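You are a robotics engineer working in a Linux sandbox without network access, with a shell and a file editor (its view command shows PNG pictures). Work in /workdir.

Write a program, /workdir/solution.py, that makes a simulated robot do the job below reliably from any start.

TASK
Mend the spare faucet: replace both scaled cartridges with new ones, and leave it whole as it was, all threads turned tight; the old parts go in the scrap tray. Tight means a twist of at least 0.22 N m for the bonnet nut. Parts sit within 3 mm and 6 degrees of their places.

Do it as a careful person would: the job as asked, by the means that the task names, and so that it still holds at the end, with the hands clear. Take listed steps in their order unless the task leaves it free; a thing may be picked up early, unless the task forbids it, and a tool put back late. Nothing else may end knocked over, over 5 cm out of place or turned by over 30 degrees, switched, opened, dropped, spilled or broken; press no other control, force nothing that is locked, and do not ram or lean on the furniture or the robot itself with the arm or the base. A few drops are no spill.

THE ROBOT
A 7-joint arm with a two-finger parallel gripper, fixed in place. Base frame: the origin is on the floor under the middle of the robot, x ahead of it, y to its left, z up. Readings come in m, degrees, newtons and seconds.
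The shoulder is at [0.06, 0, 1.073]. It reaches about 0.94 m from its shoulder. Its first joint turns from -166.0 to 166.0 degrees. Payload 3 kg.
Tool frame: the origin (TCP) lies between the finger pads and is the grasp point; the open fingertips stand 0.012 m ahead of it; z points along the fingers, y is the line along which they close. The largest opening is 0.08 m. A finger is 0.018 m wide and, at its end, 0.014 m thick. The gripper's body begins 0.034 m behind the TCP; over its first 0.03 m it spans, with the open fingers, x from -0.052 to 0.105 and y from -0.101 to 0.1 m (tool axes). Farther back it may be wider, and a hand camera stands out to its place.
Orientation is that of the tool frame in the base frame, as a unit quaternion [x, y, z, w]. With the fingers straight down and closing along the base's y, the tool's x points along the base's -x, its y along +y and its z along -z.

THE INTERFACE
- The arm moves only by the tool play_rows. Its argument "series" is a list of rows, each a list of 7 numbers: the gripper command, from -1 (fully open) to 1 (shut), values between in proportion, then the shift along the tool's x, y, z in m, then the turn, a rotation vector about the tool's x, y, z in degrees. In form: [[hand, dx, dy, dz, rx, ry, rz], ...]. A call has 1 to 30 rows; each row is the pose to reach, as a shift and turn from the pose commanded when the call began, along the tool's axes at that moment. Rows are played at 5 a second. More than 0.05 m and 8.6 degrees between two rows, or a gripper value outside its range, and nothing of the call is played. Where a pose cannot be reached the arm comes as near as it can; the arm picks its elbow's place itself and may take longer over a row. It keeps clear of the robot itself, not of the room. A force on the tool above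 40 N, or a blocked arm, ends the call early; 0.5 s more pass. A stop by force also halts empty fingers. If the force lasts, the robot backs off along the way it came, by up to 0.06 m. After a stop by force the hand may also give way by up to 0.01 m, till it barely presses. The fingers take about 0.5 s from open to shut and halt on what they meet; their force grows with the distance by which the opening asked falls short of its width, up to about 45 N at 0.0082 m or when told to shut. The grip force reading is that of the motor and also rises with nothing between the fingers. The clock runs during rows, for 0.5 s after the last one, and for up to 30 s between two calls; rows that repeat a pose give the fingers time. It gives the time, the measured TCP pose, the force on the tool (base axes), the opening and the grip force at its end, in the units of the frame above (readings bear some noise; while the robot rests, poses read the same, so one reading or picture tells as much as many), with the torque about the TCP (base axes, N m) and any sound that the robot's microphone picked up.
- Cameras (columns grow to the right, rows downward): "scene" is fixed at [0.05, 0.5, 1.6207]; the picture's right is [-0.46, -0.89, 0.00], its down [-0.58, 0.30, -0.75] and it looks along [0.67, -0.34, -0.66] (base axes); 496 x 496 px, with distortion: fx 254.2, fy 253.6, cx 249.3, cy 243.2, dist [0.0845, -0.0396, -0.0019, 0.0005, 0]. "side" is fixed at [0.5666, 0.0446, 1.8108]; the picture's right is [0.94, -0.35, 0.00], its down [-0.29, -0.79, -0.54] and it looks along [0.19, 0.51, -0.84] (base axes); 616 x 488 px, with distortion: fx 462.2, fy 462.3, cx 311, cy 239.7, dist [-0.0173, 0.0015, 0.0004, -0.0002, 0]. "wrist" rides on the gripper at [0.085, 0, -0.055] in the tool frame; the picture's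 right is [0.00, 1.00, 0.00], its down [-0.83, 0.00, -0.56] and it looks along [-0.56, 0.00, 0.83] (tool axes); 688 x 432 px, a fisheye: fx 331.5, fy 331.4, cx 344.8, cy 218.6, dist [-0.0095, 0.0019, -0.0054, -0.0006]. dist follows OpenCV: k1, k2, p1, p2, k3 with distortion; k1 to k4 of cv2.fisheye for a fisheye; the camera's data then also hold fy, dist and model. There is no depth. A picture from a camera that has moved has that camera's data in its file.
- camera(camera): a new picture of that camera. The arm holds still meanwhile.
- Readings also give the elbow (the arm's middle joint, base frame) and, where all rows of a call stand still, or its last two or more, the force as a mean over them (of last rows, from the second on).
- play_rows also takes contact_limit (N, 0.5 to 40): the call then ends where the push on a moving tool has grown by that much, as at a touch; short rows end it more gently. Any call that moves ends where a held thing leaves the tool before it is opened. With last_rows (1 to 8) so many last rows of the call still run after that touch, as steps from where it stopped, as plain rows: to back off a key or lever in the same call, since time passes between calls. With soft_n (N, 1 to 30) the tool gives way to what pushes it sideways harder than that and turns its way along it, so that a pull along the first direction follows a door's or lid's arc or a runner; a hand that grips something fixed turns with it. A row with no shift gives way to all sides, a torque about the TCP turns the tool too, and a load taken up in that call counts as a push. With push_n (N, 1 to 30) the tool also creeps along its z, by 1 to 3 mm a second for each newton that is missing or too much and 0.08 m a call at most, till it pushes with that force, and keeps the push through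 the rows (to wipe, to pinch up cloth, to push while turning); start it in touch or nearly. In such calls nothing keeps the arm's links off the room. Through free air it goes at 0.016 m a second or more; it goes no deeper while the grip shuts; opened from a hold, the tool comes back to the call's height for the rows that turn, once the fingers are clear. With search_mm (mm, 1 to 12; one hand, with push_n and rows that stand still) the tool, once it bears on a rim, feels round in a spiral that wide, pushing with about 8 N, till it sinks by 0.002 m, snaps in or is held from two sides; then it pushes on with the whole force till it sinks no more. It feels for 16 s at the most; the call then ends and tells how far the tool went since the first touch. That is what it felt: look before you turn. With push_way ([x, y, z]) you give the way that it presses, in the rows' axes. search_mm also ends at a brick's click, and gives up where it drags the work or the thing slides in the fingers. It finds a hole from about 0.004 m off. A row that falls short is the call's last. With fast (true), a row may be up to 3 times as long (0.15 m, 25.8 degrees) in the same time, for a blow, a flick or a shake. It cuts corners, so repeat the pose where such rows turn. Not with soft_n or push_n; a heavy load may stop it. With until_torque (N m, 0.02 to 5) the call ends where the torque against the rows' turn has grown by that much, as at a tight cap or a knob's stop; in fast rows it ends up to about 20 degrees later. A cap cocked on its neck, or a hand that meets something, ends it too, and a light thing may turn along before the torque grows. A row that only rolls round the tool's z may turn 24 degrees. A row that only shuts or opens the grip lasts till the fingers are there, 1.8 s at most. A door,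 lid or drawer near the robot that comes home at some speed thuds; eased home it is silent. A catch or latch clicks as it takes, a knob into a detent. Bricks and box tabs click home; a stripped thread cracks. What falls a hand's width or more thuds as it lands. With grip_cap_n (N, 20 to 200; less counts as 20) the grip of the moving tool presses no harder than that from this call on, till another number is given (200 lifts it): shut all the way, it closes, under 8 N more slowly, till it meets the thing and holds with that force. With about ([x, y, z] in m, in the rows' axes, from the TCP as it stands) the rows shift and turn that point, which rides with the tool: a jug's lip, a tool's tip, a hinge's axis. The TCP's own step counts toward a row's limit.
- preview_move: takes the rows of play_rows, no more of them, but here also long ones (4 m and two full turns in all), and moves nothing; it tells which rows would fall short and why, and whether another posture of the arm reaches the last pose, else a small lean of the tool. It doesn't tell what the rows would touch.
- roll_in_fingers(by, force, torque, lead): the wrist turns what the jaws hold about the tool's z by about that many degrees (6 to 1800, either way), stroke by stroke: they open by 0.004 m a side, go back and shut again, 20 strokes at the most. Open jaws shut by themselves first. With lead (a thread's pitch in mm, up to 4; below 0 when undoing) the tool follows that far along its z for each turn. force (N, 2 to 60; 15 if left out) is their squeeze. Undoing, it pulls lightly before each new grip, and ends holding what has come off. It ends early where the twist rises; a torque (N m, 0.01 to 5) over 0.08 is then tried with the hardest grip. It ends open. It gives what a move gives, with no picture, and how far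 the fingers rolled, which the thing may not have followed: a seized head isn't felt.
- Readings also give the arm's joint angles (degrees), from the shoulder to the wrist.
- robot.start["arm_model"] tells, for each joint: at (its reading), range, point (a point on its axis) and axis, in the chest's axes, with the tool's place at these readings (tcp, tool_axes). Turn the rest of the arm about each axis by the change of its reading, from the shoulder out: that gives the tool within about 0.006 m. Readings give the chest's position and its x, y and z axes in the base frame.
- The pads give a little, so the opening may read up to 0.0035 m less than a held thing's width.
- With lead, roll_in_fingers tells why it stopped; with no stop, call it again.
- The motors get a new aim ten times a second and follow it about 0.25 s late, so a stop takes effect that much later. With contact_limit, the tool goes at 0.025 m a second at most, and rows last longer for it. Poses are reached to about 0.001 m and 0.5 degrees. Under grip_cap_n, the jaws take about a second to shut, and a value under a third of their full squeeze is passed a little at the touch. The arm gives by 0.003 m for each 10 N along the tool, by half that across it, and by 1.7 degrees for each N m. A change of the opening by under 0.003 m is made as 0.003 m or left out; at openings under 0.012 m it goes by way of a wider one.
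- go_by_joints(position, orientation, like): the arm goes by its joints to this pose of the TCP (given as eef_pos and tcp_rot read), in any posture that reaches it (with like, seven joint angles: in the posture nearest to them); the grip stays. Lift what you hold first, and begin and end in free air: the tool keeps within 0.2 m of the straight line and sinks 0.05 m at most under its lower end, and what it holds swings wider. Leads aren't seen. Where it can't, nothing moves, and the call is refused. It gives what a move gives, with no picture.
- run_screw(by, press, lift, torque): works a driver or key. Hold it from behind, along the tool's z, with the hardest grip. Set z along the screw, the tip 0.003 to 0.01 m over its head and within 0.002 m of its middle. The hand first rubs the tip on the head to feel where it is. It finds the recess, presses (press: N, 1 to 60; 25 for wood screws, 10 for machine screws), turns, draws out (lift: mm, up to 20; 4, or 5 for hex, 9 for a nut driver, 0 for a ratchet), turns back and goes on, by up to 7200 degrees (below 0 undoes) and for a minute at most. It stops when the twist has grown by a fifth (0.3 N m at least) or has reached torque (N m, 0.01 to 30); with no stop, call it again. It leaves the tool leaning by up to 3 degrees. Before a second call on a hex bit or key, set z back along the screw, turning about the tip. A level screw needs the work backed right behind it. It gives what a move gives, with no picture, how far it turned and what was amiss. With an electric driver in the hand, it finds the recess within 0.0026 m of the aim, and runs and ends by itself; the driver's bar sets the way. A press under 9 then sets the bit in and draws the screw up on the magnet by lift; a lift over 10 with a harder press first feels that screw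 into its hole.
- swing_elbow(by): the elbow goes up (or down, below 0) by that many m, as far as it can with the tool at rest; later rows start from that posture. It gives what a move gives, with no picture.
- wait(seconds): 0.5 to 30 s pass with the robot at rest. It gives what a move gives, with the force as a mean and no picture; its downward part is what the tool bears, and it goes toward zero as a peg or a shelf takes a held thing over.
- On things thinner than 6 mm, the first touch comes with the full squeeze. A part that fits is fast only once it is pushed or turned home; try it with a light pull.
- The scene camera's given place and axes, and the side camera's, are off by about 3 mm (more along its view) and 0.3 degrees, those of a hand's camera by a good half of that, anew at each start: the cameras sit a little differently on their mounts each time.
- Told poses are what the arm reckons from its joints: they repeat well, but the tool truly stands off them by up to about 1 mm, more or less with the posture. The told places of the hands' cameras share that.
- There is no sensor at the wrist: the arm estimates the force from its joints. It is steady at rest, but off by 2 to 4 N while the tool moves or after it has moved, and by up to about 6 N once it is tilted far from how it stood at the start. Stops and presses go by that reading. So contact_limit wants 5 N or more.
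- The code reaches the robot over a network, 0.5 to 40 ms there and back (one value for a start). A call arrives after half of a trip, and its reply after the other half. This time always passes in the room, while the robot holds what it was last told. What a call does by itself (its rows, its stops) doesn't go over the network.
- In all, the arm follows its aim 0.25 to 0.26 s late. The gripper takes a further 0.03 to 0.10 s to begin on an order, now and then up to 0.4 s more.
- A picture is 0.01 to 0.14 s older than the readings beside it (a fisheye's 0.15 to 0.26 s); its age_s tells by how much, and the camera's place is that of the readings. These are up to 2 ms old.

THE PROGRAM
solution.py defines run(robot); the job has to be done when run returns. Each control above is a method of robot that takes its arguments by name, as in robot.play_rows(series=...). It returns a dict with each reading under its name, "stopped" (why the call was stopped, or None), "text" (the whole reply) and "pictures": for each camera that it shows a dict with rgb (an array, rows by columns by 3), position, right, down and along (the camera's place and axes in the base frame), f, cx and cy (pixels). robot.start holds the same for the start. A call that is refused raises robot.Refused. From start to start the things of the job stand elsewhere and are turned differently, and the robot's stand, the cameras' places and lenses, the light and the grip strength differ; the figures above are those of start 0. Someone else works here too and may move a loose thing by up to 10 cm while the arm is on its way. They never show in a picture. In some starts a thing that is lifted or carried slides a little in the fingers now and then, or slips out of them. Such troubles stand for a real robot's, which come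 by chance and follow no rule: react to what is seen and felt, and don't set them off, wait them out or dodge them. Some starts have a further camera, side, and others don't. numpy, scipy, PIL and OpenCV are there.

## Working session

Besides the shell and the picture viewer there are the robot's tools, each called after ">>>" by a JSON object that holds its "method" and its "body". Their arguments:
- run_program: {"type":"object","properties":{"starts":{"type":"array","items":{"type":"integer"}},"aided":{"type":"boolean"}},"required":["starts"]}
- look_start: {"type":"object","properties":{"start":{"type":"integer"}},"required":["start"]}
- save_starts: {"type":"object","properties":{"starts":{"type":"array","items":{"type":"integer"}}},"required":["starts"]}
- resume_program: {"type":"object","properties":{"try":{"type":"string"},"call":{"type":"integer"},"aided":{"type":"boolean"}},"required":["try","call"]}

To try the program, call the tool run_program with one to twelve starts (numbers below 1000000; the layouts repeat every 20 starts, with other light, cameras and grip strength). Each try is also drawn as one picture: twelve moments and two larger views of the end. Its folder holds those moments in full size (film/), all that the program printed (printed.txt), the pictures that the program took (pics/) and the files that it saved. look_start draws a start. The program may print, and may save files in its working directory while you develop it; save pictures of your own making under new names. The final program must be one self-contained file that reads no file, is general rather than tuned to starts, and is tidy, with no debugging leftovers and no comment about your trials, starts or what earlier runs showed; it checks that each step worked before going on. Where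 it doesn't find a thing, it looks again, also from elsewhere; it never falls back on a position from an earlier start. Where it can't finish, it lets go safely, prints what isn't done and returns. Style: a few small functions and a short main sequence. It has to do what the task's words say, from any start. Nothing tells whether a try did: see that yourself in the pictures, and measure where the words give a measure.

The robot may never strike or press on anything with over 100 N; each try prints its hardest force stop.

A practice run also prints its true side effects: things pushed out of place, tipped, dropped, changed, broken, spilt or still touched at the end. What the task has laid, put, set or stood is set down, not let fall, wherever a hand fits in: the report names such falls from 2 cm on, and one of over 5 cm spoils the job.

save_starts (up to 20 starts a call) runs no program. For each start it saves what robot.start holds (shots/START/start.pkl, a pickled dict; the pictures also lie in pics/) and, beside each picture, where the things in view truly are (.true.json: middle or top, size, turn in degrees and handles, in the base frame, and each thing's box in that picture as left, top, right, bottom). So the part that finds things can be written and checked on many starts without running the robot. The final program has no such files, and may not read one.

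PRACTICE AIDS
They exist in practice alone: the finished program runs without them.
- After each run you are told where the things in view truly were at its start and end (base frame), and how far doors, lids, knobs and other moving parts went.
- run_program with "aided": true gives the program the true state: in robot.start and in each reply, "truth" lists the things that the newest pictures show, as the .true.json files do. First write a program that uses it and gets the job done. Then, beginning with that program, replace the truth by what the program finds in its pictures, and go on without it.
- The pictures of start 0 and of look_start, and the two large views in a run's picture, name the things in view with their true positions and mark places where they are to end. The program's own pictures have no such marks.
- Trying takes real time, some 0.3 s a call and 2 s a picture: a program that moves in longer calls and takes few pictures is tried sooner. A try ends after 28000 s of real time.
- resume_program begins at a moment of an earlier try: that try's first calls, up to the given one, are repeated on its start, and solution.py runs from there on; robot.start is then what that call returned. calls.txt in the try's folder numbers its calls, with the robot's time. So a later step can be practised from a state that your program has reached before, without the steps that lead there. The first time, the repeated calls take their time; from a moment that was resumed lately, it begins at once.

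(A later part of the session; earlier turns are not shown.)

View /workdir/v/a.png

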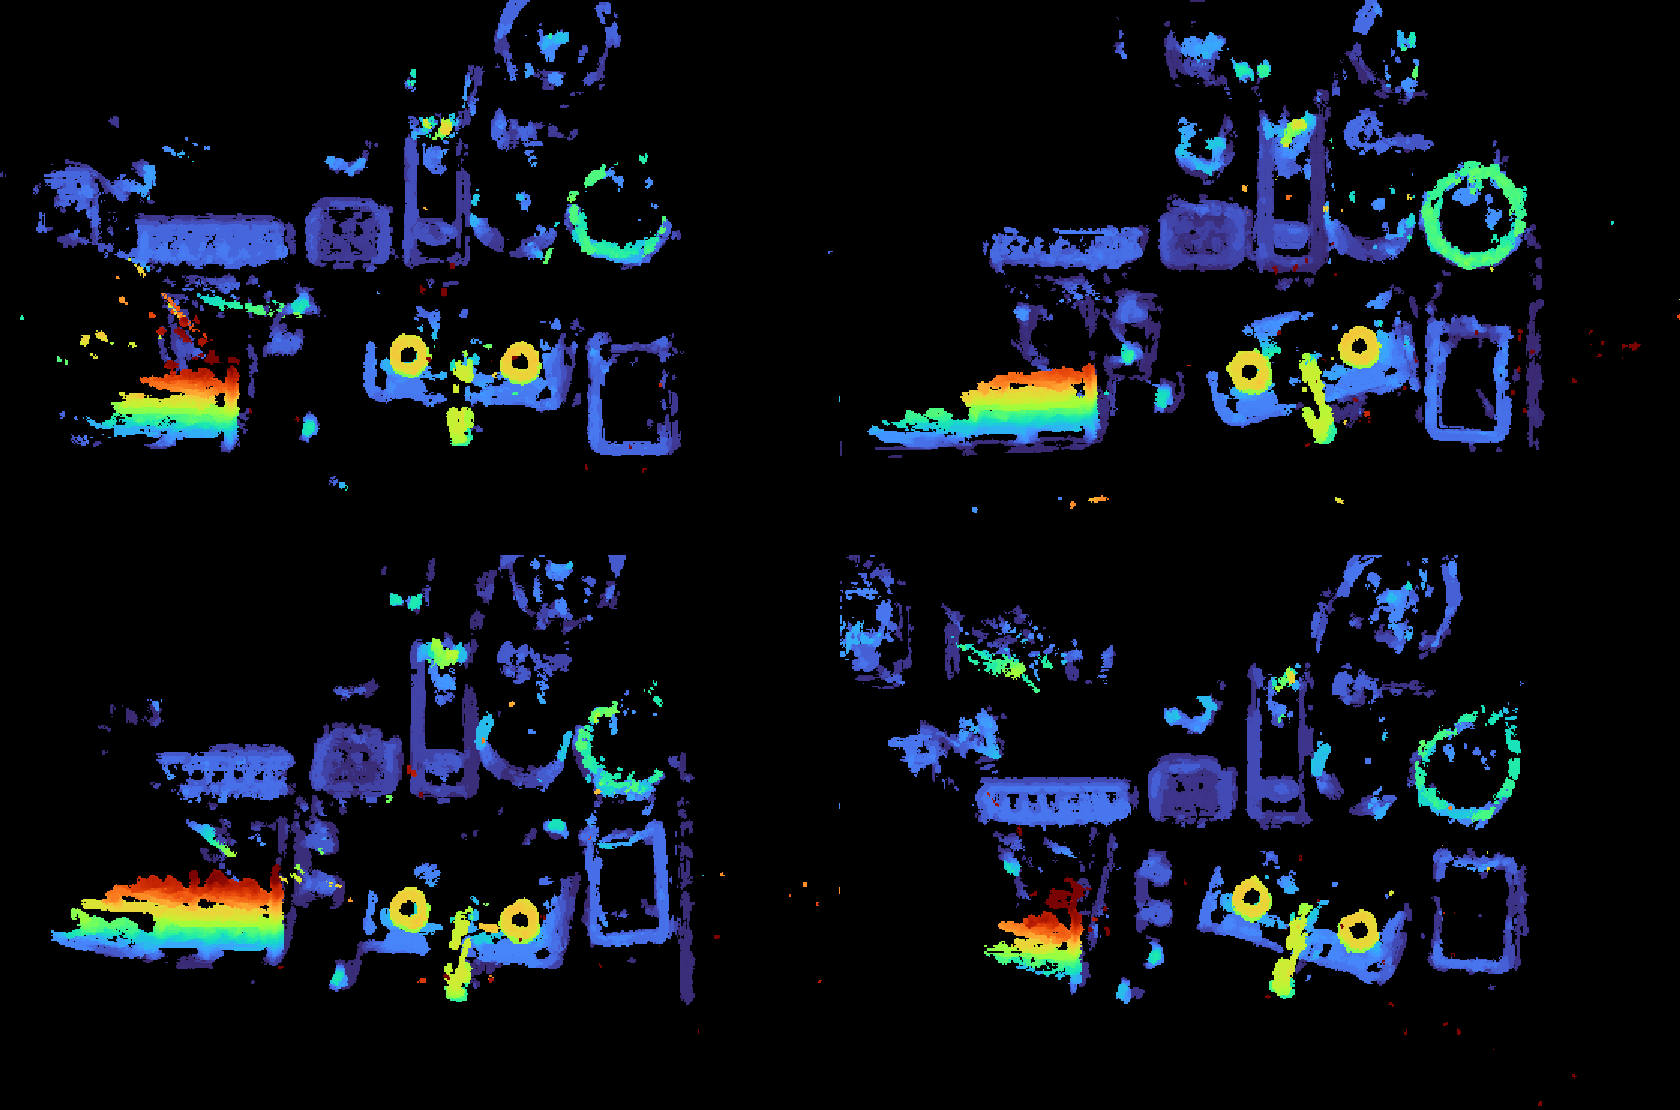

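```bash
cd /workdir && ls -la && ls src runs && wc -l src/* && cat src/a_head.py src/b_vision.py
```

```text
total 168
drwxr-xr-x  8 agent agent  4096 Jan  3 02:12 .
drwxr-xr-x 22 root  root   4096 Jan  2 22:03 ..
-rw-r--r--  1 agent agent  1049 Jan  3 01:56 col.py
-rw-r--r--  1 agent agent   669 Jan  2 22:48 e1.py
-rw-r--r--  1 agent agent   961 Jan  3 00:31 e10.py
-rw-r--r--  1 agent agent   554 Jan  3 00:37 e11.py
-rw-r--r--  1 agent agent   318 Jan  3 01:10 e12.py
-rw-r--r--  1 agent agent   781 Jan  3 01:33 e13.py
-rw-r--r--  1 agent agent   711 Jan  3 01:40 e14.py
-rw-r--r--  1 agent agent   646 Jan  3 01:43 e15.py
-rw-r--r--  1 agent agent   701 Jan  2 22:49 e2.py
-rw-r--r--  1 agent agent  1009 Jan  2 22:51 e3.py
-rw-r--r--  1 agent agent   967 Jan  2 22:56 e4.py
-rw-r--r--  1 agent agent   284 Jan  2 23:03 e5.py
-rw-r--r--  1 agent agent   994 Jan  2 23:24 e6.py
-rw-r--r--  1 agent agent   991 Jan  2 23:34 e7.py
-rw-r--r--  1 agent agent  1119 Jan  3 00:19 e8.py
-rw-r--r--  1 agent agent   574 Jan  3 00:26 e9.py
-rw-r--r--  1 agent agent   894 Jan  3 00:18 geo.py
-rw-r--r--  1 agent agent  3104 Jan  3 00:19 lib0.py
-rwxr-xr-x  1 agent agent    43 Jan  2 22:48 mk.sh
-rw-r--r--  1 agent agent   530 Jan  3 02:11 off.py
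drwxr-xr-x  2 agent agent  4096 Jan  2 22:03 pics
-rw-r--r--  1 agent agent  2123 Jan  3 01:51 prof.py
-rw-r--r--  1 agent agent  1462 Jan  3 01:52 prof2.py
drwxr-xr-x 28 agent agent  4096 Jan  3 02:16 runs
drwxr-xr-x 22 agent agent  4096 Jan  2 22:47 shots
-rw-r--r--  1 agent agent 18478 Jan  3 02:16 solution.py
drwxr-xr-x  2 agent agent  4096 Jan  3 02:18 src
drwxr-xr-x  3 agent agent  4096 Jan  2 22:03 start0
-rw-r--r--  1 agent agent   675 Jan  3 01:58 t1.py
-rw-r--r--  1 agent agent   589 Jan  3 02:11 t2.py
-rw-r--r--  1 agent agent   607 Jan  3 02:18 t3.py
-rw-r--r--  1 agent agent   858 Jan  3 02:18 t4.py
-rw-r--r--  1 agent agent   923 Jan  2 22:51 tile.py
-rw-r--r--  1 agent agent   791 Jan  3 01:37 truth.py
drwxr-xr-x  2 agent agent  4096 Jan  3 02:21 v
-rw-r--r--  1 agent agent  1253 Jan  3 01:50 zoom.py
runs:
002_start0
003_start18
004_start18
005_start18
006_start18
007_start18
008_start18
009_start18
010_start18
011_start18
012_start18
013_start18
014_start18
015_start18
016_start18
017_start18
018_start18
020_start11
021_start13
021_start2
021_start7
021_start8
022_start11
022_start13
022_start7
022_start8

src:
a_head.py
b_vision.py
c_arm.py
d_stereo.py
dbg.py
x_survey.py
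   79 src/a_head.py
  178 src/b_vision.py
   92 src/c_arm.py
   40 src/d_stereo.py
   34 src/dbg.py
   14 src/x_survey.py
  437 total
"""Replace both cartridges of the spare faucet, one side after the other."""
from dataclasses import dataclass, replace
from functools import cached_property

import cv2
import numpy as np
from scipy.optimize import least_squares
from scipy.spatial import cKDTree
from scipy.spatial.transform import Rotation

UP = np.array([0.0, 0.0, 1.0])
MM = 0.001

# Colours as (log red/green, log blue/green) with the spread allowed on each.
RED, BLUE = (1.25, -0.28, 0.55, 0.3), (-0.45, 0.42, 0.35, 0.28)
BRASS, GREEN = (0.36, -1.0, 0.2, 0.5), (-0.1, -0.28, 0.14, 0.2)
ORANGE = (0.68, -0.95, 0.25, 0.5)


class Trouble(Exception):
    """A step did not work out."""


def unit(v):
    return v / (np.linalg.norm(v, axis=-1, keepdims=True) + 1e-12)


def grid(*axes):
    return np.stack(np.meshgrid(*axes, indexing="ij"), -1).reshape(-1, len(axes))


def span(half, step):
    n = int(np.ceil(half / step - 1e-6))
    return np.arange(-n, n + 1) * step


# ---------------------------------------------------------------- the parts

@dataclass(frozen=True)
class Shape:
    """A turned part. Lengths are in mm, heights from its foot."""
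    name: str
    drums: tuple        # (radius, low, high) of each cylinder
    holes: tuple        # (radius, height, facing up or down)
    tint: tuple
    tinted: tuple       # (radius, height) of rings that lie in the tinted stuff
    grip: float         # where the fingers take it
    width: float        # how wide it is there
    seat: float         # its foot above the counter when it is fitted

    @property
    def length(self):
        return max(high for _, _, high in self.drums) * MM

    @property
    def radius(self):
        return max(r for r, _, _ in self.drums) * MM

    @cached_property
    def edges(self):
        """Radius, height, angle, facing and kind (0 rim, 1 hole, 2 flank) of edge points."""
        def ring(r, z, face, kind):
            return [(r * MM, z * MM, a, face, kind) for a in np.linspace(-np.pi, np.pi, int(8 + 1.3 * r), False)]
        points = [p for r, z, face in self.holes for p in ring(r, z, face, 1)]
        for r, low, high in self.drums:
            points += ring(r, low, -1, 0) + ring(r, high, 1, 0)
            points += [(r * MM, z * MM, side, 0, 2) for z in np.arange(low + 2, high, 4.0) for side in (-1, 1)]
        return np.array(points, np.float32).T


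CARTRIDGE = ((9, 0, 33.5), (5.8, 33.5, 43), (4, 43, 68))
KNOB = Shape("knob", ((21.9, 10, 28), (19.3, 30.5, 31.8)), (), None, ((11, 32),), 21, 44, 91)
SLEEVE = Shape("sleeve", ((24, 0, 44),), ((6.6, 44, 1), (21, 0, -1)), None, (), 36, 48, 46)
NUT = Shape("bonnet nut", ((17.8, 0, 27),), ((6.6, 27, 1), (14, 0, -1)), BRASS, ((13, 26), (13, 12)), 25, 35, 58)
OLD = Shape("scaled cartridge", CARTRIDGE, (), GREEN, ((4, 10), (4, 24), (1, 56)), 56, 8, 46)
NEW = replace(OLD, name="new cartridge", tint=BRASS)
BOSS = Shape("valve body", ((13.7, 8, 21.5),), ((11.2, 21.5, 1),), BRASS, ((12.4, 21),), 0, 0, 46)
KNOBS = replace(KNOB, name="cold knob", tint=BLUE), replace(KNOB, name="hot knob", tint=RED)
KNOB_SPACING = 0.150


# ------------------------------------------------------------------- seeing

class View:
    """A picture with its lens, corrected by the camera's mounting error."""

    def __init__(self, picture, mount=np.zeros(6)):
        self.picture = picture
        self.rgb = np.asarray(picture["rgb"], np.float32)
        self.fisheye = picture.get("model") == "fisheye"
        self.dist = np.array(picture.get("dist", np.zeros(5)), float)
        self.focal = np.array([picture["f"], picture.get("fy", picture["f"])])
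        self.centre = np.array([picture["cx"], picture["cy"]])
        self.remount(mount)

    def remount(self, mount):
        axes = np.array([self.picture[k] for k in ("right", "down", "along")], float)
        self.eye = self.picture["position"] + mount[:3] @ axes
        self.axes = Rotation.from_rotvec(mount[3:]).as_matrix() @ axes

    def project(self, points):
        q = (points - self.eye.astype(points.dtype)) @ self.axes.T.astype(points.dtype)
        x, y, z, k = q[..., 0], q[..., 1], q[..., 2], self.dist.tolist()
        r = np.hypot(x, y) + 1e-9
        t = np.minimum(np.arctan2(r, z), 1.5 if self.fisheye else 1.0)
        t = t if self.fisheye else np.tan(t)
        t2 = t * t
        bend = k[0] + t2 * (k[1] + t2 * (k[2] + t2 * k[3] if self.fisheye else k[4]))
        s = t * (1 + t2 * bend) / r
        return np.stack([x * s, y * s], -1) * self.focal.astype(s.dtype) + self.centre.astype(s.dtype)

    def rays(self, pixels):
        lens = np.array([[self.focal[0], 0, self.centre[0]], [0, self.focal[1], self.centre[1]], [0, 0, 1]])
        undo = cv2.fisheye.undistortPoints if self.fisheye else cv2.undistortPoints
        flat = undo(np.array(pixels, float).reshape(-1, 1, 2), lens, self.dist)[:, 0]
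        return np.c_[flat, np.ones(len(flat))] @ self.axes

    def read(self, image, pixels):
        return cv2.remap(image, pixels.astype(np.float32), None, cv2.INTER_LINEAR)

    @cached_property
    def chroma(self):
        logs = np.log(cv2.GaussianBlur(self.rgb, (0, 0), 0.8) + 2)
        return np.dstack([logs[..., 0] - logs[..., 1], logs[..., 2] - logs[..., 1]])

    @cached_property
    def sharp(self):
        """Edges as doubled directions, about 1 long on any clear edge."""
        image = cv2.GaussianBlur(np.sqrt(self.rgb / 255 + 0.02), (0, 0), 0.9)
        gx, gy = cv2.Sobel(image, -1, 1, 0) / 8, cv2.Sobel(image, -1, 0, 1) / 8
        xx, yy, xy = (gx * gx).sum(2), (gy * gy).sum(2), (gx * gy).sum(2)
        scale = 2 * cv2.GaussianBlur(xx + yy, (0, 0), 3) + 0.012 ** 2
        return np.dstack([xx - yy, 2 * xy]) / scale[..., None]

    @cached_property
    def soft(self):
        return 2 * cv2.GaussianBlur(self.sharp, (0, 0), 2.0)


def has_tint(chroma, tint):
    return np.hypot(*np.moveaxis((chroma - tint[:2]) / tint[2:], -1, 0)) < 1


def facing(view, feet, axes):
    """For each pose: two cross axes, the first toward the camera, and the camera's place in them."""
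    to_eye = view.eye.astype(feet.dtype) - feet
    above = (to_eye * axes).sum(-1, keepdims=True)
    out = to_eye - above * axes
    return unit(out), np.cross(axes, unit(out)), np.linalg.norm(out, axis=-1, keepdims=True), above


def outline(shape, view, feet, axes):
    """Pixels, directions and visibility of a shape's edge points at many poses."""
    r, z, angle, face, kind = shape.edges
    near, side, away, above = facing(view, feet, axes)
    angle = np.where(kind == 2, angle * np.arccos(np.minimum(r / away, 1)), angle)
    cos, sin = np.cos(angle)[..., None], np.sin(angle)[..., None]
    near, side, axes = near[:, None], side[:, None], axes[:, None]
    points = feet[:, None] + z[:, None] * axes + r[:, None] * (cos * near + sin * side)
    along = np.where((kind == 2)[:, None], axes, cos * side - sin * near)
    pixels = view.project(points)
    seen = (face * (above - z) > 0) | ((kind != 1) & (away * cos[..., 0] > 0.99 * r))
    return pixels, unit(view.project(points + 0.0005 * along) - pixels), seen


def edge_match(shape, view, feet, axes, soft=False):
    """How well the picture's edges follow the shape at each pose: about 0 for none, 1 for all."""
    pixels, way, seen = outline(shape, view, feet, axes)
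    edge = view.read(view.soft if soft else view.sharp, pixels)
    agree = edge[..., 0] * (way[..., 1] ** 2 - way[..., 0] ** 2) - 2 * edge[..., 1] * way[..., 0] * way[..., 1]
    return (agree * seen).sum(1) / seen.sum(1)


def tint_match(shape, view, feet, axes):
    """The share of the shape that shows its colour, at each pose."""
    near, side, _, _ = facing(view, feet, axes)
    points = [feet + MM * (z * axes + r * (np.cos(a) * near + np.sin(a) * side))
              for r, z in shape.tinted for a in np.arange(8) * np.pi / 4]
    return has_tint(view.read(view.chroma, view.project(np.stack(points, 1))), shape.tint).mean(1)


def blobs(view, tint):
    """Rays through the patches of one colour."""
    mask = has_tint(view.chroma, tint) & (view.rgb.max(2) > 35)
    _, _, stats, middles = cv2.connectedComponentsWithStats(mask.astype(np.uint8))
    middles = middles[1:][stats[1:, cv2.CC_STAT_AREA] > 12]
    return view.rays(middles) if len(middles) else []


def find_knobs(views):
    """The feet of the cold and the hot knob: a blue and a red cap, level and rightly spaced."""
    pairs = []
    for view in views:
        for blue in blobs(view, BLUE):
            for red in blobs(view, RED):
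                rays = np.array([blue / -blue[2], red / -red[2]])
                feet = view.eye + rays * KNOB_SPACING / np.linalg.norm(rays[0] - rays[1]) - KNOB.length * UP
                if max(blue[2], red[2]) < 0 and all(slack(foot, 0) > -0.1 and foot[2] > 0.7 for foot in feet):
                    pairs.append(feet)
    if not pairs:
        return None, 0
    shifts = grid(span(0.009, 0.003), span(0.009, 0.003), [0.0])
    scores = np.zeros((len(views), 2, len(pairs)))
    for v, view in enumerate(views):
        for k, knob in enumerate(KNOBS):
            feet = (np.array(pairs)[:, k, None] + shifts).reshape(-1, 3)
            axes = np.tile(UP, (len(feet), 1))
            match = tint_match(knob, view, feet, axes) * edge_match(knob, view, feet, axes, soft=True)
            scores[v, k] = match.reshape(len(pairs), -1).max(1)
    total = scores.sum(0).min(0)
    return pairs[total.argmax()], total.max()


def climb(score, start, steps, rounds=40):
    """The nearby maximum of a score that takes many points at once."""
    moves = grid(*[[0, -1, 1]] * len(steps)) * steps
    best = np.array(start, float)
    for scale in (1, 0.5, 0.25, 0.125):
        for _ in range(rounds):
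            scores = score(best + moves * scale)
            best = best + moves[scores.argmax()] * scale
            if scores.argmax() == 0:
                break
    return best, scores.max()


def standing(shape, view, foot, reach):
    """The foot of a shape that stands upright near a place, and how well it matches."""
    def score(feet, soft=False):
        feet = np.c_[feet, np.full(len(feet), foot[2])]
        return edge_match(shape, view, feet, np.tile(UP, (len(feet), 1)), soft)
    places = foot[:2] + grid(span(reach, 0.001), span(reach, 0.001))
    place, match = climb(score, places[score(places).argmax()], [0.0005, 0.0005])
    return np.r_[place, foot[2]], match


def calibrate(views, feet, rise=None):
    """The wrist camera's mounting error and both knobs' feet, from how the knobs look in many views."""
    sights = []
    for view in views:
        for k, foot in enumerate(feet):
            seen, match = standing(KNOBS[k], view, foot, 0.012)
            if match > 0.3 and tint_match(KNOBS[k], view, seen[None], UP[None])[0] > 0.6:
                sights.append((view, k, view.project(seen + 0.031 * UP)))
    if len(sights) < 8:
        raise Trouble("the knobs do not show in enough pictures")

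    def errors(x):
        for view in views:
            view.remount(x[:6])
        caps = np.c_[x[6:10].reshape(2, 2), [x[10] + 0.031] * 2]
        known = 0 if rise is None else (x[10] - rise) / 0.0001
        return np.r_[np.concatenate([view.project(caps[k]) - pixel for view, k, pixel in sights]) / 0.5,
                     x[:3] / 0.003, x[3:6] / 0.003, known]
    x = least_squares(errors, np.r_[np.zeros(6), feet[:, :2].ravel(), feet[0, 2]], loss="soft_l1", x_scale=0.001).x
    errors(x)
    return x[:6], np.c_[x[6:10].reshape(2, 2), [x[10]] * 2]
```

```bash
cd /workdir && cat src/c_arm.py src/d_stereo.py src/x_survey.py src/dbg.py off.py truth.py zoom.py tile.py
```

```text
# ------------------------------------------------------------------ the arm

SHOULDER = np.array([0.06, 0.0, 1.073])
STRETCH = 0.7194        # from the shoulder to the wrist with the arm straight
FINGERTIP = 0.012


def hand_axes(yaw, lean=0.0):
    """The tool's axes as columns. A positive lean raises the camera's side."""
    yaw, lean = np.broadcast_arrays(np.radians(yaw), np.radians(lean))
    ahead = np.stack([np.cos(yaw), np.sin(yaw), 0 * yaw], -1)
    cos, sin = np.cos(lean)[..., None], np.sin(lean)[..., None]
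    return np.stack([sin * UP - cos * ahead, np.cross(UP, ahead), -cos * UP - sin * ahead], -1)


def bearing(at):
    return np.degrees(np.arctan2(at[..., 1], at[..., 0] - SHOULDER[0]))


def wrist(at, axes):
    fingers = axes[..., 2]
    flange = at - 0.207 * fingers
    back = SHOULDER - flange
    return flange + 0.088 * unit(back - (back * fingers).sum(-1, keepdims=True) * fingers)


def slack(at, yaw, lean=0.0):
    """How much farther the arm could stretch at this pose."""
    return STRETCH - np.linalg.norm(wrist(at, hand_axes(yaw, lean)) - SHOULDER, axis=-1)


def within_reach(at, yaw, lean=0.0):
    while slack(at, yaw, lean) < 0.01:
        at = at + 0.005 * unit((SHOULDER - at) * [1, 1, 0])
    return at


class Arm:
    """Moves of the hand, given as a place, a yaw and a lean, from its measured pose."""

    def __init__(self, robot):
        self.robot = robot
        self.order = -1.0
        self.mount = np.zeros(6)
        self.note(robot.start)

    def note(self, reply):
        self.reply = reply
        self.at = np.array(reply["eef_pos"], float)
        self.axes = Rotation.from_quat(reply["tcp_rot"]).as_matrix()
        self.width = reply["grip_width"]
        self.lean = np.degrees(np.arctan2(self.axes[2, 0], -self.axes[2, 2]))
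        lowest = bearing(self.at) - 135
        self.yaw = lowest + (np.degrees(np.arctan2(-self.axes[0, 1], self.axes[1, 1])) - lowest) % 360

    def play(self, poses, **options):
        """Play (place, axes) poses as rows; tells whether the call was stopped."""
        rows = [[self.order, *(at - self.at) @ self.axes,
                 *Rotation.from_matrix(self.axes.T @ axes).as_rotvec(degrees=True)] for at, axes in poses]
        self.note(self.robot.play_rows(series=np.array(rows).tolist(), **options))
        if "left the tool" in self.reply["text"]:
            raise Trouble("the part slipped out of the fingers")
        return bool(self.reply["stopped"])

    def go(self, at, yaw=None, lean=None, step=0.03, turn=7.5, **options):
        """A straight move; tells whether it ended early at a touch."""
        start = np.r_[self.at, self.yaw, self.lean]
        end = np.r_[at, self.yaw if yaw is None else yaw, self.lean if lean is None else lean]
        count = np.ceil(max(np.linalg.norm((end - start)[:3]) / step, np.linalg.norm((end - start)[3:]) / turn, 1))
        poses = [(p[:3], hand_axes(*p[3:])) for p in np.linspace(start, end, int(count) + 1)[1:]]
        poses.append(poses[-1])
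        return any(self.play(poses[i:i + 22], **options) for i in range(0, len(poses), 22))

    def move(self, at, yaw=None, lean=None, **options):
        """A move through free air, which has to arrive."""
        if self.go(at, yaw, lean, **options) or np.linalg.norm(self.at - at) > 0.006:
            raise Trouble("the hand was held up on its way")

    def settle(self, at, yaw, lean):
        for _ in range(3):
            if np.linalg.norm(self.at - at) > 0.0004 or max(abs(self.yaw - yaw), abs(self.lean - lean)) > 0.4:
                self.move(at, yaw, lean, contact_limit=12)

    def grip(self, width):
        self.order = float(np.clip(1 - width / 0.04, -1, 1))
        self.play([(self.at, self.axes)])

    def look(self, camera="wrist"):
        picture = self.robot.camera(camera=camera)["pictures"][camera]
        return View(picture, self.mount) if camera == "wrist" else View(picture)


def past_the_hand(view, points):
    """Whether the wrist camera sees these points, clear of the open fingers and the picture's border."""
    x, y, z = np.moveaxis((points - view.eye) @ view.axes.T, -1, 0)
    between = (np.abs(x) < 0.2 * z) & (y < 0.5 * z) | (np.abs(x) > 1.1 * z) & (y < 0.45 * z)
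    return ((y < 0.25 * z) | between) & (y > -0.72 * z) & (np.hypot(x, y) < 1.55 * z)


def texture_from_above(view, slopes):
    """The picture's fine texture as a camera looking straight down would see it, and where it is valid."""
    points = view.eye + np.dstack([slopes, -np.ones(slopes.shape[:2])])
    grey = np.log(view.read(view.rgb.mean(2), view.project(points)) + 8)
    fine = cv2.GaussianBlur(grey, (0, 0), 0.8) - cv2.GaussianBlur(grey, (0, 0), 2.5)
    valid = cv2.erode(past_the_hand(view, points).astype(np.float32), np.ones((7, 7)))
    return np.dstack([valid * fine / np.sqrt(cv2.GaussianBlur(fine ** 2, (0, 0), 2.5) + 0.008 ** 2), valid])


def surface_points(views, focal=200):
    """Points on the things in view, by stereo between pictures taken side by side at one height."""
    us, vs = np.arange(-0.4, 1.8, 1 / focal), span(1.6, 1 / focal)
    slopes = grid(us, vs).reshape(len(us), len(vs), 2)
    textures = [texture_from_above(view, slopes) for view in views]
    clouds = []
    for view, texture in zip(views, textures):
        others = np.argsort([np.linalg.norm(other.eye - view.eye) for other in views])[1:5]
        best, depth = np.zeros((2, len(us), len(vs)), np.float32)
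        for nearness in np.arange(0.7, 8, 0.04):
            total = 0
            for k in others:
                shift = (views[k].eye - view.eye) * nearness * focal
                total = total + cv2.warpAffine(textures[k], np.array([[1, 0, shift[1]], [0, 1, shift[0]]]), best.shape[::-1])
            alike = cv2.GaussianBlur(texture[..., 0] * total[..., 0] / np.maximum(total[..., 1], 1.9), (0, 0), 2.5)
            depth[alike > best] = 1 / nearness
            best = np.maximum(best, alike)
        sure = (best > 0.4) & (np.abs(texture[..., 0]) > 0.4)
        clouds.append(view.eye + np.c_[slopes[sure], -np.ones(sure.sum())] * depth[sure][:, None])
    points = np.vstack(clouds)
    votes = sum(cKDTree(cloud).query(points, distance_upper_bound=0.004)[0] < 1 for cloud in clouds)
    return points, votes

VANTAGES = [(a, -0.13 + 0.06 * (i % 2), 0.24, 0) for i, a in enumerate(np.linspace(-0.22, 0.13, 8))] + [(0.02, -0.02, 0.10, 0), (-0.10, -0.02, 0.10, 90), (-0.03, -0.02, 0.10, 180), (0.02, -0.03, 0.11, 215)]
def run(robot):
    arm = Arm(robot)
    feet, score = find_knobs([View(p) for p in robot.start['pictures'].values()])
    say(feet, score)
    mid = feet.mean(0) + KNOB.length * UP; along = unit(feet[1] - feet[0]); back = np.cross(along, UP)
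    base = np.degrees(np.arctan2(back[1], back[0]))
    for a, b, h, yaw in VANTAGES:
        arm.move(within_reach(mid + a * along + b * back + h * UP, base + yaw), base + yaw, 0)
        arm.look()
    arm.grip(0)
    k = np.array(true('cold knob')[0]['centre'])
    arm.move(k + 0.08 * UP, 90, 0); arm.look(); arm.go(k + 0.01 * UP, contact_limit=5); say('touch', arm.at); arm.move(k + 0.1 * UP)


# ---- development harness
import pickle, time as _time, traceback
class Spy:
    def __init__(s, robot):
        s._r = robot; s.start = robot.start; s.Refused = robot.Refused; s.shots = []; s.tag = ''; s.truth = robot.start.get('truth', []); s.n = 0; s.last = robot.start
    def camera(s, camera):
        r = s._r.camera(camera=camera); s.n += 1; s.truth = r.get('truth', [])
        s.shots.append(dict(camera=camera, tag=s.tag, call=s.n, truth=s.truth, at=s.last['eef_pos'], rot=s.last['tcp_rot'], width=s.last['grip_width'], time=s.last['time']))
        return r
    def play_rows(s, **kw):
        r = s._r.play_rows(**kw); s.n += 1; s.last = r
        skip = ('time','eef_pos','tcp_rot','wrist_force','moment','grip_width','gripper_force','joint','elbow','chest','mean force')
        extra = ' | '.join(l for l in r['text'].split('\n') if not l.startswith(skip))
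        extra = extra.replace("; the commanded pose now lies on the row's line, as far along as the tool got", '').replace('the force on the tool changed by as much as was asked', 'TOUCH')
        ax = Rotation.from_quat(r['tcp_rot']).as_matrix()
        s.log.write(f"{s.n} [{r['time']:.1f}] {s.tag} n={len(kw['series'])} { {k: v for k, v in kw.items() if k != 'series'} or ''} p={r['eef_pos']} yaw={np.degrees(np.arctan2(-ax[0,1], ax[1,1])):.1f} lean={np.degrees(np.arctan2(ax[2,0], -ax[2,2])):.1f} F={r['wrist_force']} Mz={r['moment'][2]} w={r['grip_width']} gf={r['gripper_force']} q4={r['joint angles'][3]} q7={r['joint angles'][6]} {extra}\n")
        return r
    def __getattr__(s, k):
        return getattr(s._r, k)
SPY = None
def say(*a):
    line = f"#{SPY.n} [{SPY.last['time']:.0f}] " + ' '.join(str(np.round(x, 4).tolist()) if isinstance(x, (np.ndarray, float, np.floating)) else str(x) for x in a)
    SPY.log.write('   ' + line + '\n')
def true(name):
    return [t for t in SPY.truth if name in t['name'] and 'centre' in t]
_run = run
def run(robot):
    global SPY
    SPY = Spy(robot); SPY.log = open('log.txt', 'w'); t0 = _time.process_time()
    try: _run(SPY)
    except Exception: print(traceback.format_exc()[-420:]); SPY.log.write(traceback.format_exc())
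    SPY.log.close(); pickle.dump(SPY.shots, open('shots.pkl', 'wb')); print('cpu', round(_time.process_time() - t0))
import glob,pickle,json,time,sys,os
from geo import load
def src(*names): return ''.join(open(f'/workdir/src/{n}.py').read() for n in names)
def shots(d):
    S=pickle.load(open(d+'/shots.pkl','rb')); fs=[f for f in sorted(glob.glob(d+'/pics/*.png'),key=lambda f:int(os.path.basename(f).split('_')[0])) if not os.path.basename(f).startswith('000')]
    assert len(fs)==len(S),(len(fs),len(S))
    for s,f in zip(S,fs): s['file']=f
    return S
def tr(s,name): return [t for t in s['truth'] if name in t['name'] and 'centre' in t]
import json,glob,numpy as np
def things(s):
    th={}
    for f in glob.glob(f'shots/{s}/pics/*.true.json'):
        for t in json.load(open(f))['things']:
            if 'centre' in t: th[(t['name'],tuple(t['centre']))]=t
    return list(th.values())
if __name__=='__main__':
  for s in range(20):
    o=[]; th=things(s)
    for n in ['cold knob','hot knob','brass','scrap','spare','salt']:
        for t in th:
            c=t['centre']
            if n in t['name']: o.append(f"{n[:4]} {c[0]:.3f},{c[1]:.3f}"+(f"{'H' if c[2]>0.897 else ''} r{np.hypot(c[0]-.06,c[1]):.2f}" if n=='brass' else '')+(f" y{t['yaw']:.0f}" if n in('scrap','spare') else ''))
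    print(s,' | '.join(o), [t['name'] for t in th if not any(n in t['name'] for n in ['knob','brass','scrap','spare','sleeve','salt'])])
import sys,numpy as np,cv2
from geo import *
def crop(f,c,half=0.045,size=480,gain=None):
    """virtual pinhole view centred on point c, world up = picture up"""
    cam=load(f); c=np.array(c,float); a=c-cam['position']; d=np.linalg.norm(a); a/=d
    r=np.cross(a,[0,0,1.]); r/=np.linalg.norm(r); dn=np.cross(a,r)
    u=np.linspace(-half,half,size); P=c+u[None,:,None]*r+u[:,None,None]*dn
    uv=project(cam,P).astype(np.float32)
    im=cv2.remap(cam['rgb'][:,:,::-1],uv[...,0],uv[...,1],cv2.INTER_CUBIC)
    im=(255*(im/255.)**0.7).astype(np.uint8)
    cv2.putText(im,f[5:8]+' '+f.split('/')[-1][:3],(3,14),0,0.5,(0,255,255),1)
    return im
def sheet(ims,n,out='v/a.png'):
    ims=list(ims)
    while len(ims)%n: ims.append(np.zeros_like(ims[0]))
    cv2.imwrite(out,np.vstack([np.hstack(ims[i:i+n]) for i in range(0,len(ims),n)]))
def P(r,n): return f'runs/{r:03d}_start18/pics/{n:03d}_wrist.png'
if __name__=='__main__':
    V=(0.503,0.267)
    L=[(4,12,(*V,.96)),(3,15,(.506,.417,.96)),(17,511,(.598,.24,.88)),(16,479,(.593,.12,.885)),(16,498,(*V,.94)),(5,73,(*V,.94)),(13,347,(.407,.222,.875)),(10,256,(*V,.94)),(11,285,(*V,.92)),(12,299,(.44,.527,.895)),(11,273,(*V,.99)),(13,341,(*V,.94))]
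    sheet([crop(P(r,n),c,size=450) for r,n,c in L],4)
import sys,cv2,numpy as np
# usage: tile.py out ncol scale [crop=x0,y0,x1,y1] [rot] files...
out=sys.argv[1]; n=int(sys.argv[2]); sc=float(sys.argv[3]); fs=sys.argv[4:]
crop=None; rot=False
while fs and (fs[0].startswith('crop=') or fs[0]=='rot'):
    if fs[0]=='rot': rot=True
    else: crop=[int(v) for v in fs[0][5:].split(',')]
    fs=fs[1:]
ims=[]
for f in fs:
    i=cv2.imread(f)
    if crop: i=i[crop[1]:crop[3],crop[0]:crop[2]]
    if rot: i=i[::-1,::-1]
    i=cv2.resize(i,None,fx=sc,fy=sc,interpolation=cv2.INTER_CUBIC)
    p=f.split('/'); cv2.putText(i,(p[-3] if len(p)>2 else '')+' '+p[-1][:-4],(3,14),0,0.45,(0,255,255),1)
    ims.append(i)
h=max(i.shape[0] for i in ims); w=max(i.shape[1] for i in ims)
ims=[cv2.copyMakeBorder(i,0,h-i.shape[0],0,w-i.shape[1],0) for i in ims]
while len(ims)%n: ims.append(np.zeros_like(ims[0]))
cv2.imwrite(out,np.vstack([np.hstack(ims[i:i+n]) for i in range(0,len(ims),n)]))
```

View /workdir/start0/pics/000_wrist.png

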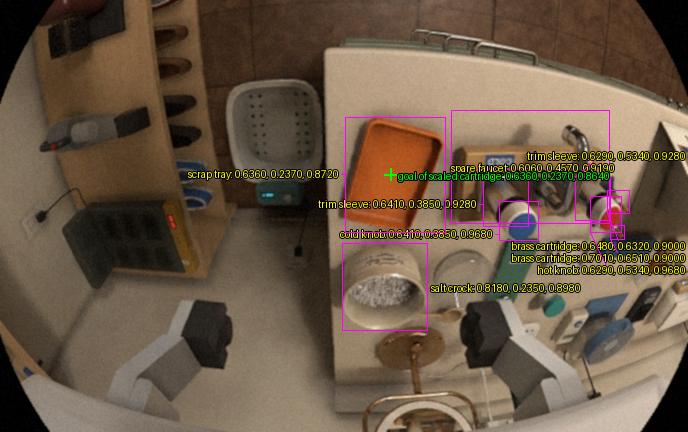

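```bash
cd /workdir && python3 truth.py | cut -c1-260; ls runs/022_start11 runs/022_start11/pics | head -50; cat t3.py t4.py; python3 tile.py v/a.png 3 0.75 $(ls runs/022_start13/pics/*wrist.png | head -13 | tail -12)
```

```text
0 cold 0.641,0.385 | hot  0.629,0.534 | bras 0.648,0.632H r0.86 | bras 0.701,0.651H r0.91 | scra 0.636,0.237 y-103 | spar 0.606,0.457 y-86 | salt 0.818,0.235 []
1 cold 0.557,0.283 | hot  0.580,0.432 | bras 0.587,0.596 r0.80 | bras 0.461,0.533 r0.67 | scra 0.520,0.154 y-88 | spar 0.539,0.362 y-99 []
2 cold 0.481,0.420 | hot  0.495,0.569 | bras 0.580,0.725 r0.89 | bras 0.351,0.663 r0.72 | scra 0.478,0.272 y-92 | spar 0.459,0.497 y-95 | salt 0.668,0.285 []
3 cold 0.504,0.418 | hot  0.512,0.568 | bras 0.408,0.665 r0.75 | bras 0.624,0.601 r0.82 | scra 0.467,0.284 y-93 | spar 0.478,0.494 y-93 []
4 cold 0.483,0.381 | hot  0.472,0.530 | bras 0.596,0.582 r0.79 | bras 0.591,0.500 r0.73 | spar 0.448,0.453 y-86 []
5 cold 0.515,0.324 | hot  0.522,0.474 | bras 0.455,0.560 r0.69 | bras 0.445,0.624 r0.73 | scra 0.477,0.185 y-102 | spar 0.489,0.400 y-93 []
6 cold 0.576,0.401 | hot  0.551,0.549 | bras 0.667,0.360 r0.71 | bras 0.607,0.659H r0.86 | spar 0.535,0.470 y-80 []
7 cold 0.579,0.228 | hot  0.594,0.377 | bras 0.502,0.469 r0.64 | bras 0.705,0.179 r0.67 | scra 0.626,0.087 y-86 | spar 0.557,0.305 y-96 []
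8 cold 0.504,0.426 | hot  0.549,0.569 | bras 0.469,0.694 r0.81 | bras 0.421,0.735 r0.82 | scra 0.529,0.274 y-93 | spar 0.498,0.506 y-107 ['cartridge holder']
9 cold 0.553,0.294 | hot  0.543,0.443 | bras 0.546,0.557H r0.74 | bras 0.441,0.585 r0.70 | scra 0.510,0.157 y-82 | spar 0.518,0.367 y-86 | salt 0.718,0.135 ['glass blending bowl']
10 cold 0.589,0.389 | hot  0.598,0.539 | bras 0.705,0.362 r0.74 | bras 0.683,0.527 r0.82 | spar 0.563,0.466 y-93 []
11 cold 0.618,0.368 | hot  0.628,0.518 | bras 0.530,0.648 r0.80 | bras 0.694,0.660H r0.92 | scra 0.574,0.223 y-89 | spar 0.593,0.445 y-94 []
12 cold 0.471,0.433 | hot  0.454,0.582 | bras 0.498,0.692H r0.82 | bras 0.570,0.381 r0.64 | scra 0.436,0.290 y-98 | spar 0.433,0.504 y-84 ['cartridge holder']
13 cold 0.643,0.388 | hot  0.608,0.534 | bras 0.631,0.695H r0.90 | bras 0.572,0.649 r0.83 | scra 0.596,0.243 y-91 | spar 0.596,0.454 y-77 []
14 cold 0.616,0.394 | hot  0.572,0.537 | bras 0.494,0.672 r0.80 | bras 0.679,0.653 r0.90 | scra 0.565,0.233 y-94 | spar 0.565,0.457 y-73 []
15 cold 0.591,0.269 | hot  0.592,0.419 | bras 0.517,0.544 r0.71 | bras 0.466,0.582 r0.71 | scra 0.517,0.126 y-84 | spar 0.561,0.344 y-90 []
16 cold 0.582,0.382 | hot  0.613,0.529 | bras 0.596,0.647H r0.84 | bras 0.468,0.678 r0.79 | spar 0.568,0.462 y-102 []
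17 cold 0.551,0.384 | hot  0.556,0.534 | bras 0.526,0.644H r0.79 | bras 0.654,0.338 r0.68 | scra 0.608,0.229 y-86 | spar 0.524,0.460 y-92 []
18 cold 0.503,0.267 | hot  0.506,0.417 | bras 0.440,0.527 r0.65 | bras 0.623,0.443 r0.72 | spar 0.475,0.342 y-91 []
19 cold 0.485,0.413 | hot  0.486,0.563 | bras 0.590,0.610 r0.81 | bras 0.535,0.643 r0.80 | scra 0.474,0.269 y-92 | spar 0.456,0.489 y-90 []
runs/022_start11:
calls.txt
film
film.png
log.txt
pics
printed.txt
shots.pkl
solution.py

runs/022_start11/pics:
000_scene.json
000_scene.png
000_side.json
000_side.png
000_wrist.json
000_wrist.png
002_wrist.json
002_wrist.png
005_wrist.json
005_wrist.png
007_wrist.json
007_wrist.png
009_wrist.json
009_wrist.png
011_wrist.json
011_wrist.png
014_wrist.json
014_wrist.png
016_wrist.json
016_wrist.png
018_wrist.json
018_wrist.png
020_wrist.json
020_wrist.png
023_wrist.json
023_wrist.png
025_wrist.json
025_wrist.png
027_wrist.json
027_wrist.png
from off import *
exec(src('a_head','b_vision','c_arm'))
from truth import things
np.set_printoptions(suppress=True,linewidth=200)
out=[]
for d in sorted(glob.glob('runs/022_*')):
    S=shots(d); V=[View(load(s['file'])) for s in S if s['camera']=='wrist']
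    th=things(int(d.split('start')[1])); T=np.array([[t for t in th if n in t['name']][0]['centre'] for n in ('cold knob','hot knob')])-[0,0,.017]
    f,_=find_knobs(V[3:5]); m,f=calibrate(V,f,0.9512); print(d,np.round(m*1e3,1),np.round((f-T)*1e3,1).ravel())
    out.append((d,[(v.picture) for v in V],m,f,S))
pickle.dump(out,open('v/cal.pkl','wb'))
from off import *
exec(src('a_head','b_vision','c_arm','d_stereo'))
ims=[]; CELL=.002; out=[]
for d,P,m,f,S in pickle.load(open('v/cal.pkl','rb'))[:4]:
    t0=time.time(); V=[View(p,m) for p in P[:8]]; mid=f.mean(0); z0=mid[2]-0.091
    o=mid[:2]-[.26,.5]; N=(370,560); print([round(v.eye[2],4) for v in V])
    p,votes=surface_points(V); out.append((p,votes)); p=p[(votes>=3)&(p[:,2]>z0+.005)]-np.r_[o,z0]
    ij=np.clip((p[:,:2]/CELL).round().astype(int),0,np.array(N)-1)
    H=np.zeros(N); np.maximum.at(H,tuple(ij.T),p[:,2])
    c=cv2.applyColorMap(np.clip(H/0.2*255,0,255).astype(np.uint8),cv2.COLORMAP_TURBO); c[H==0]=0
    ims.append(cv2.resize(c[::-1,::-1],None,fx=1.5,fy=1.5,interpolation=cv2.INTER_NEAREST)); print(time.time()-t0)
cv2.imwrite('v/a.png',np.vstack([np.hstack(ims[:2]),np.hstack(ims[2:])])); pickle.dump(out,open('v/cloud.pkl','wb'))
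```

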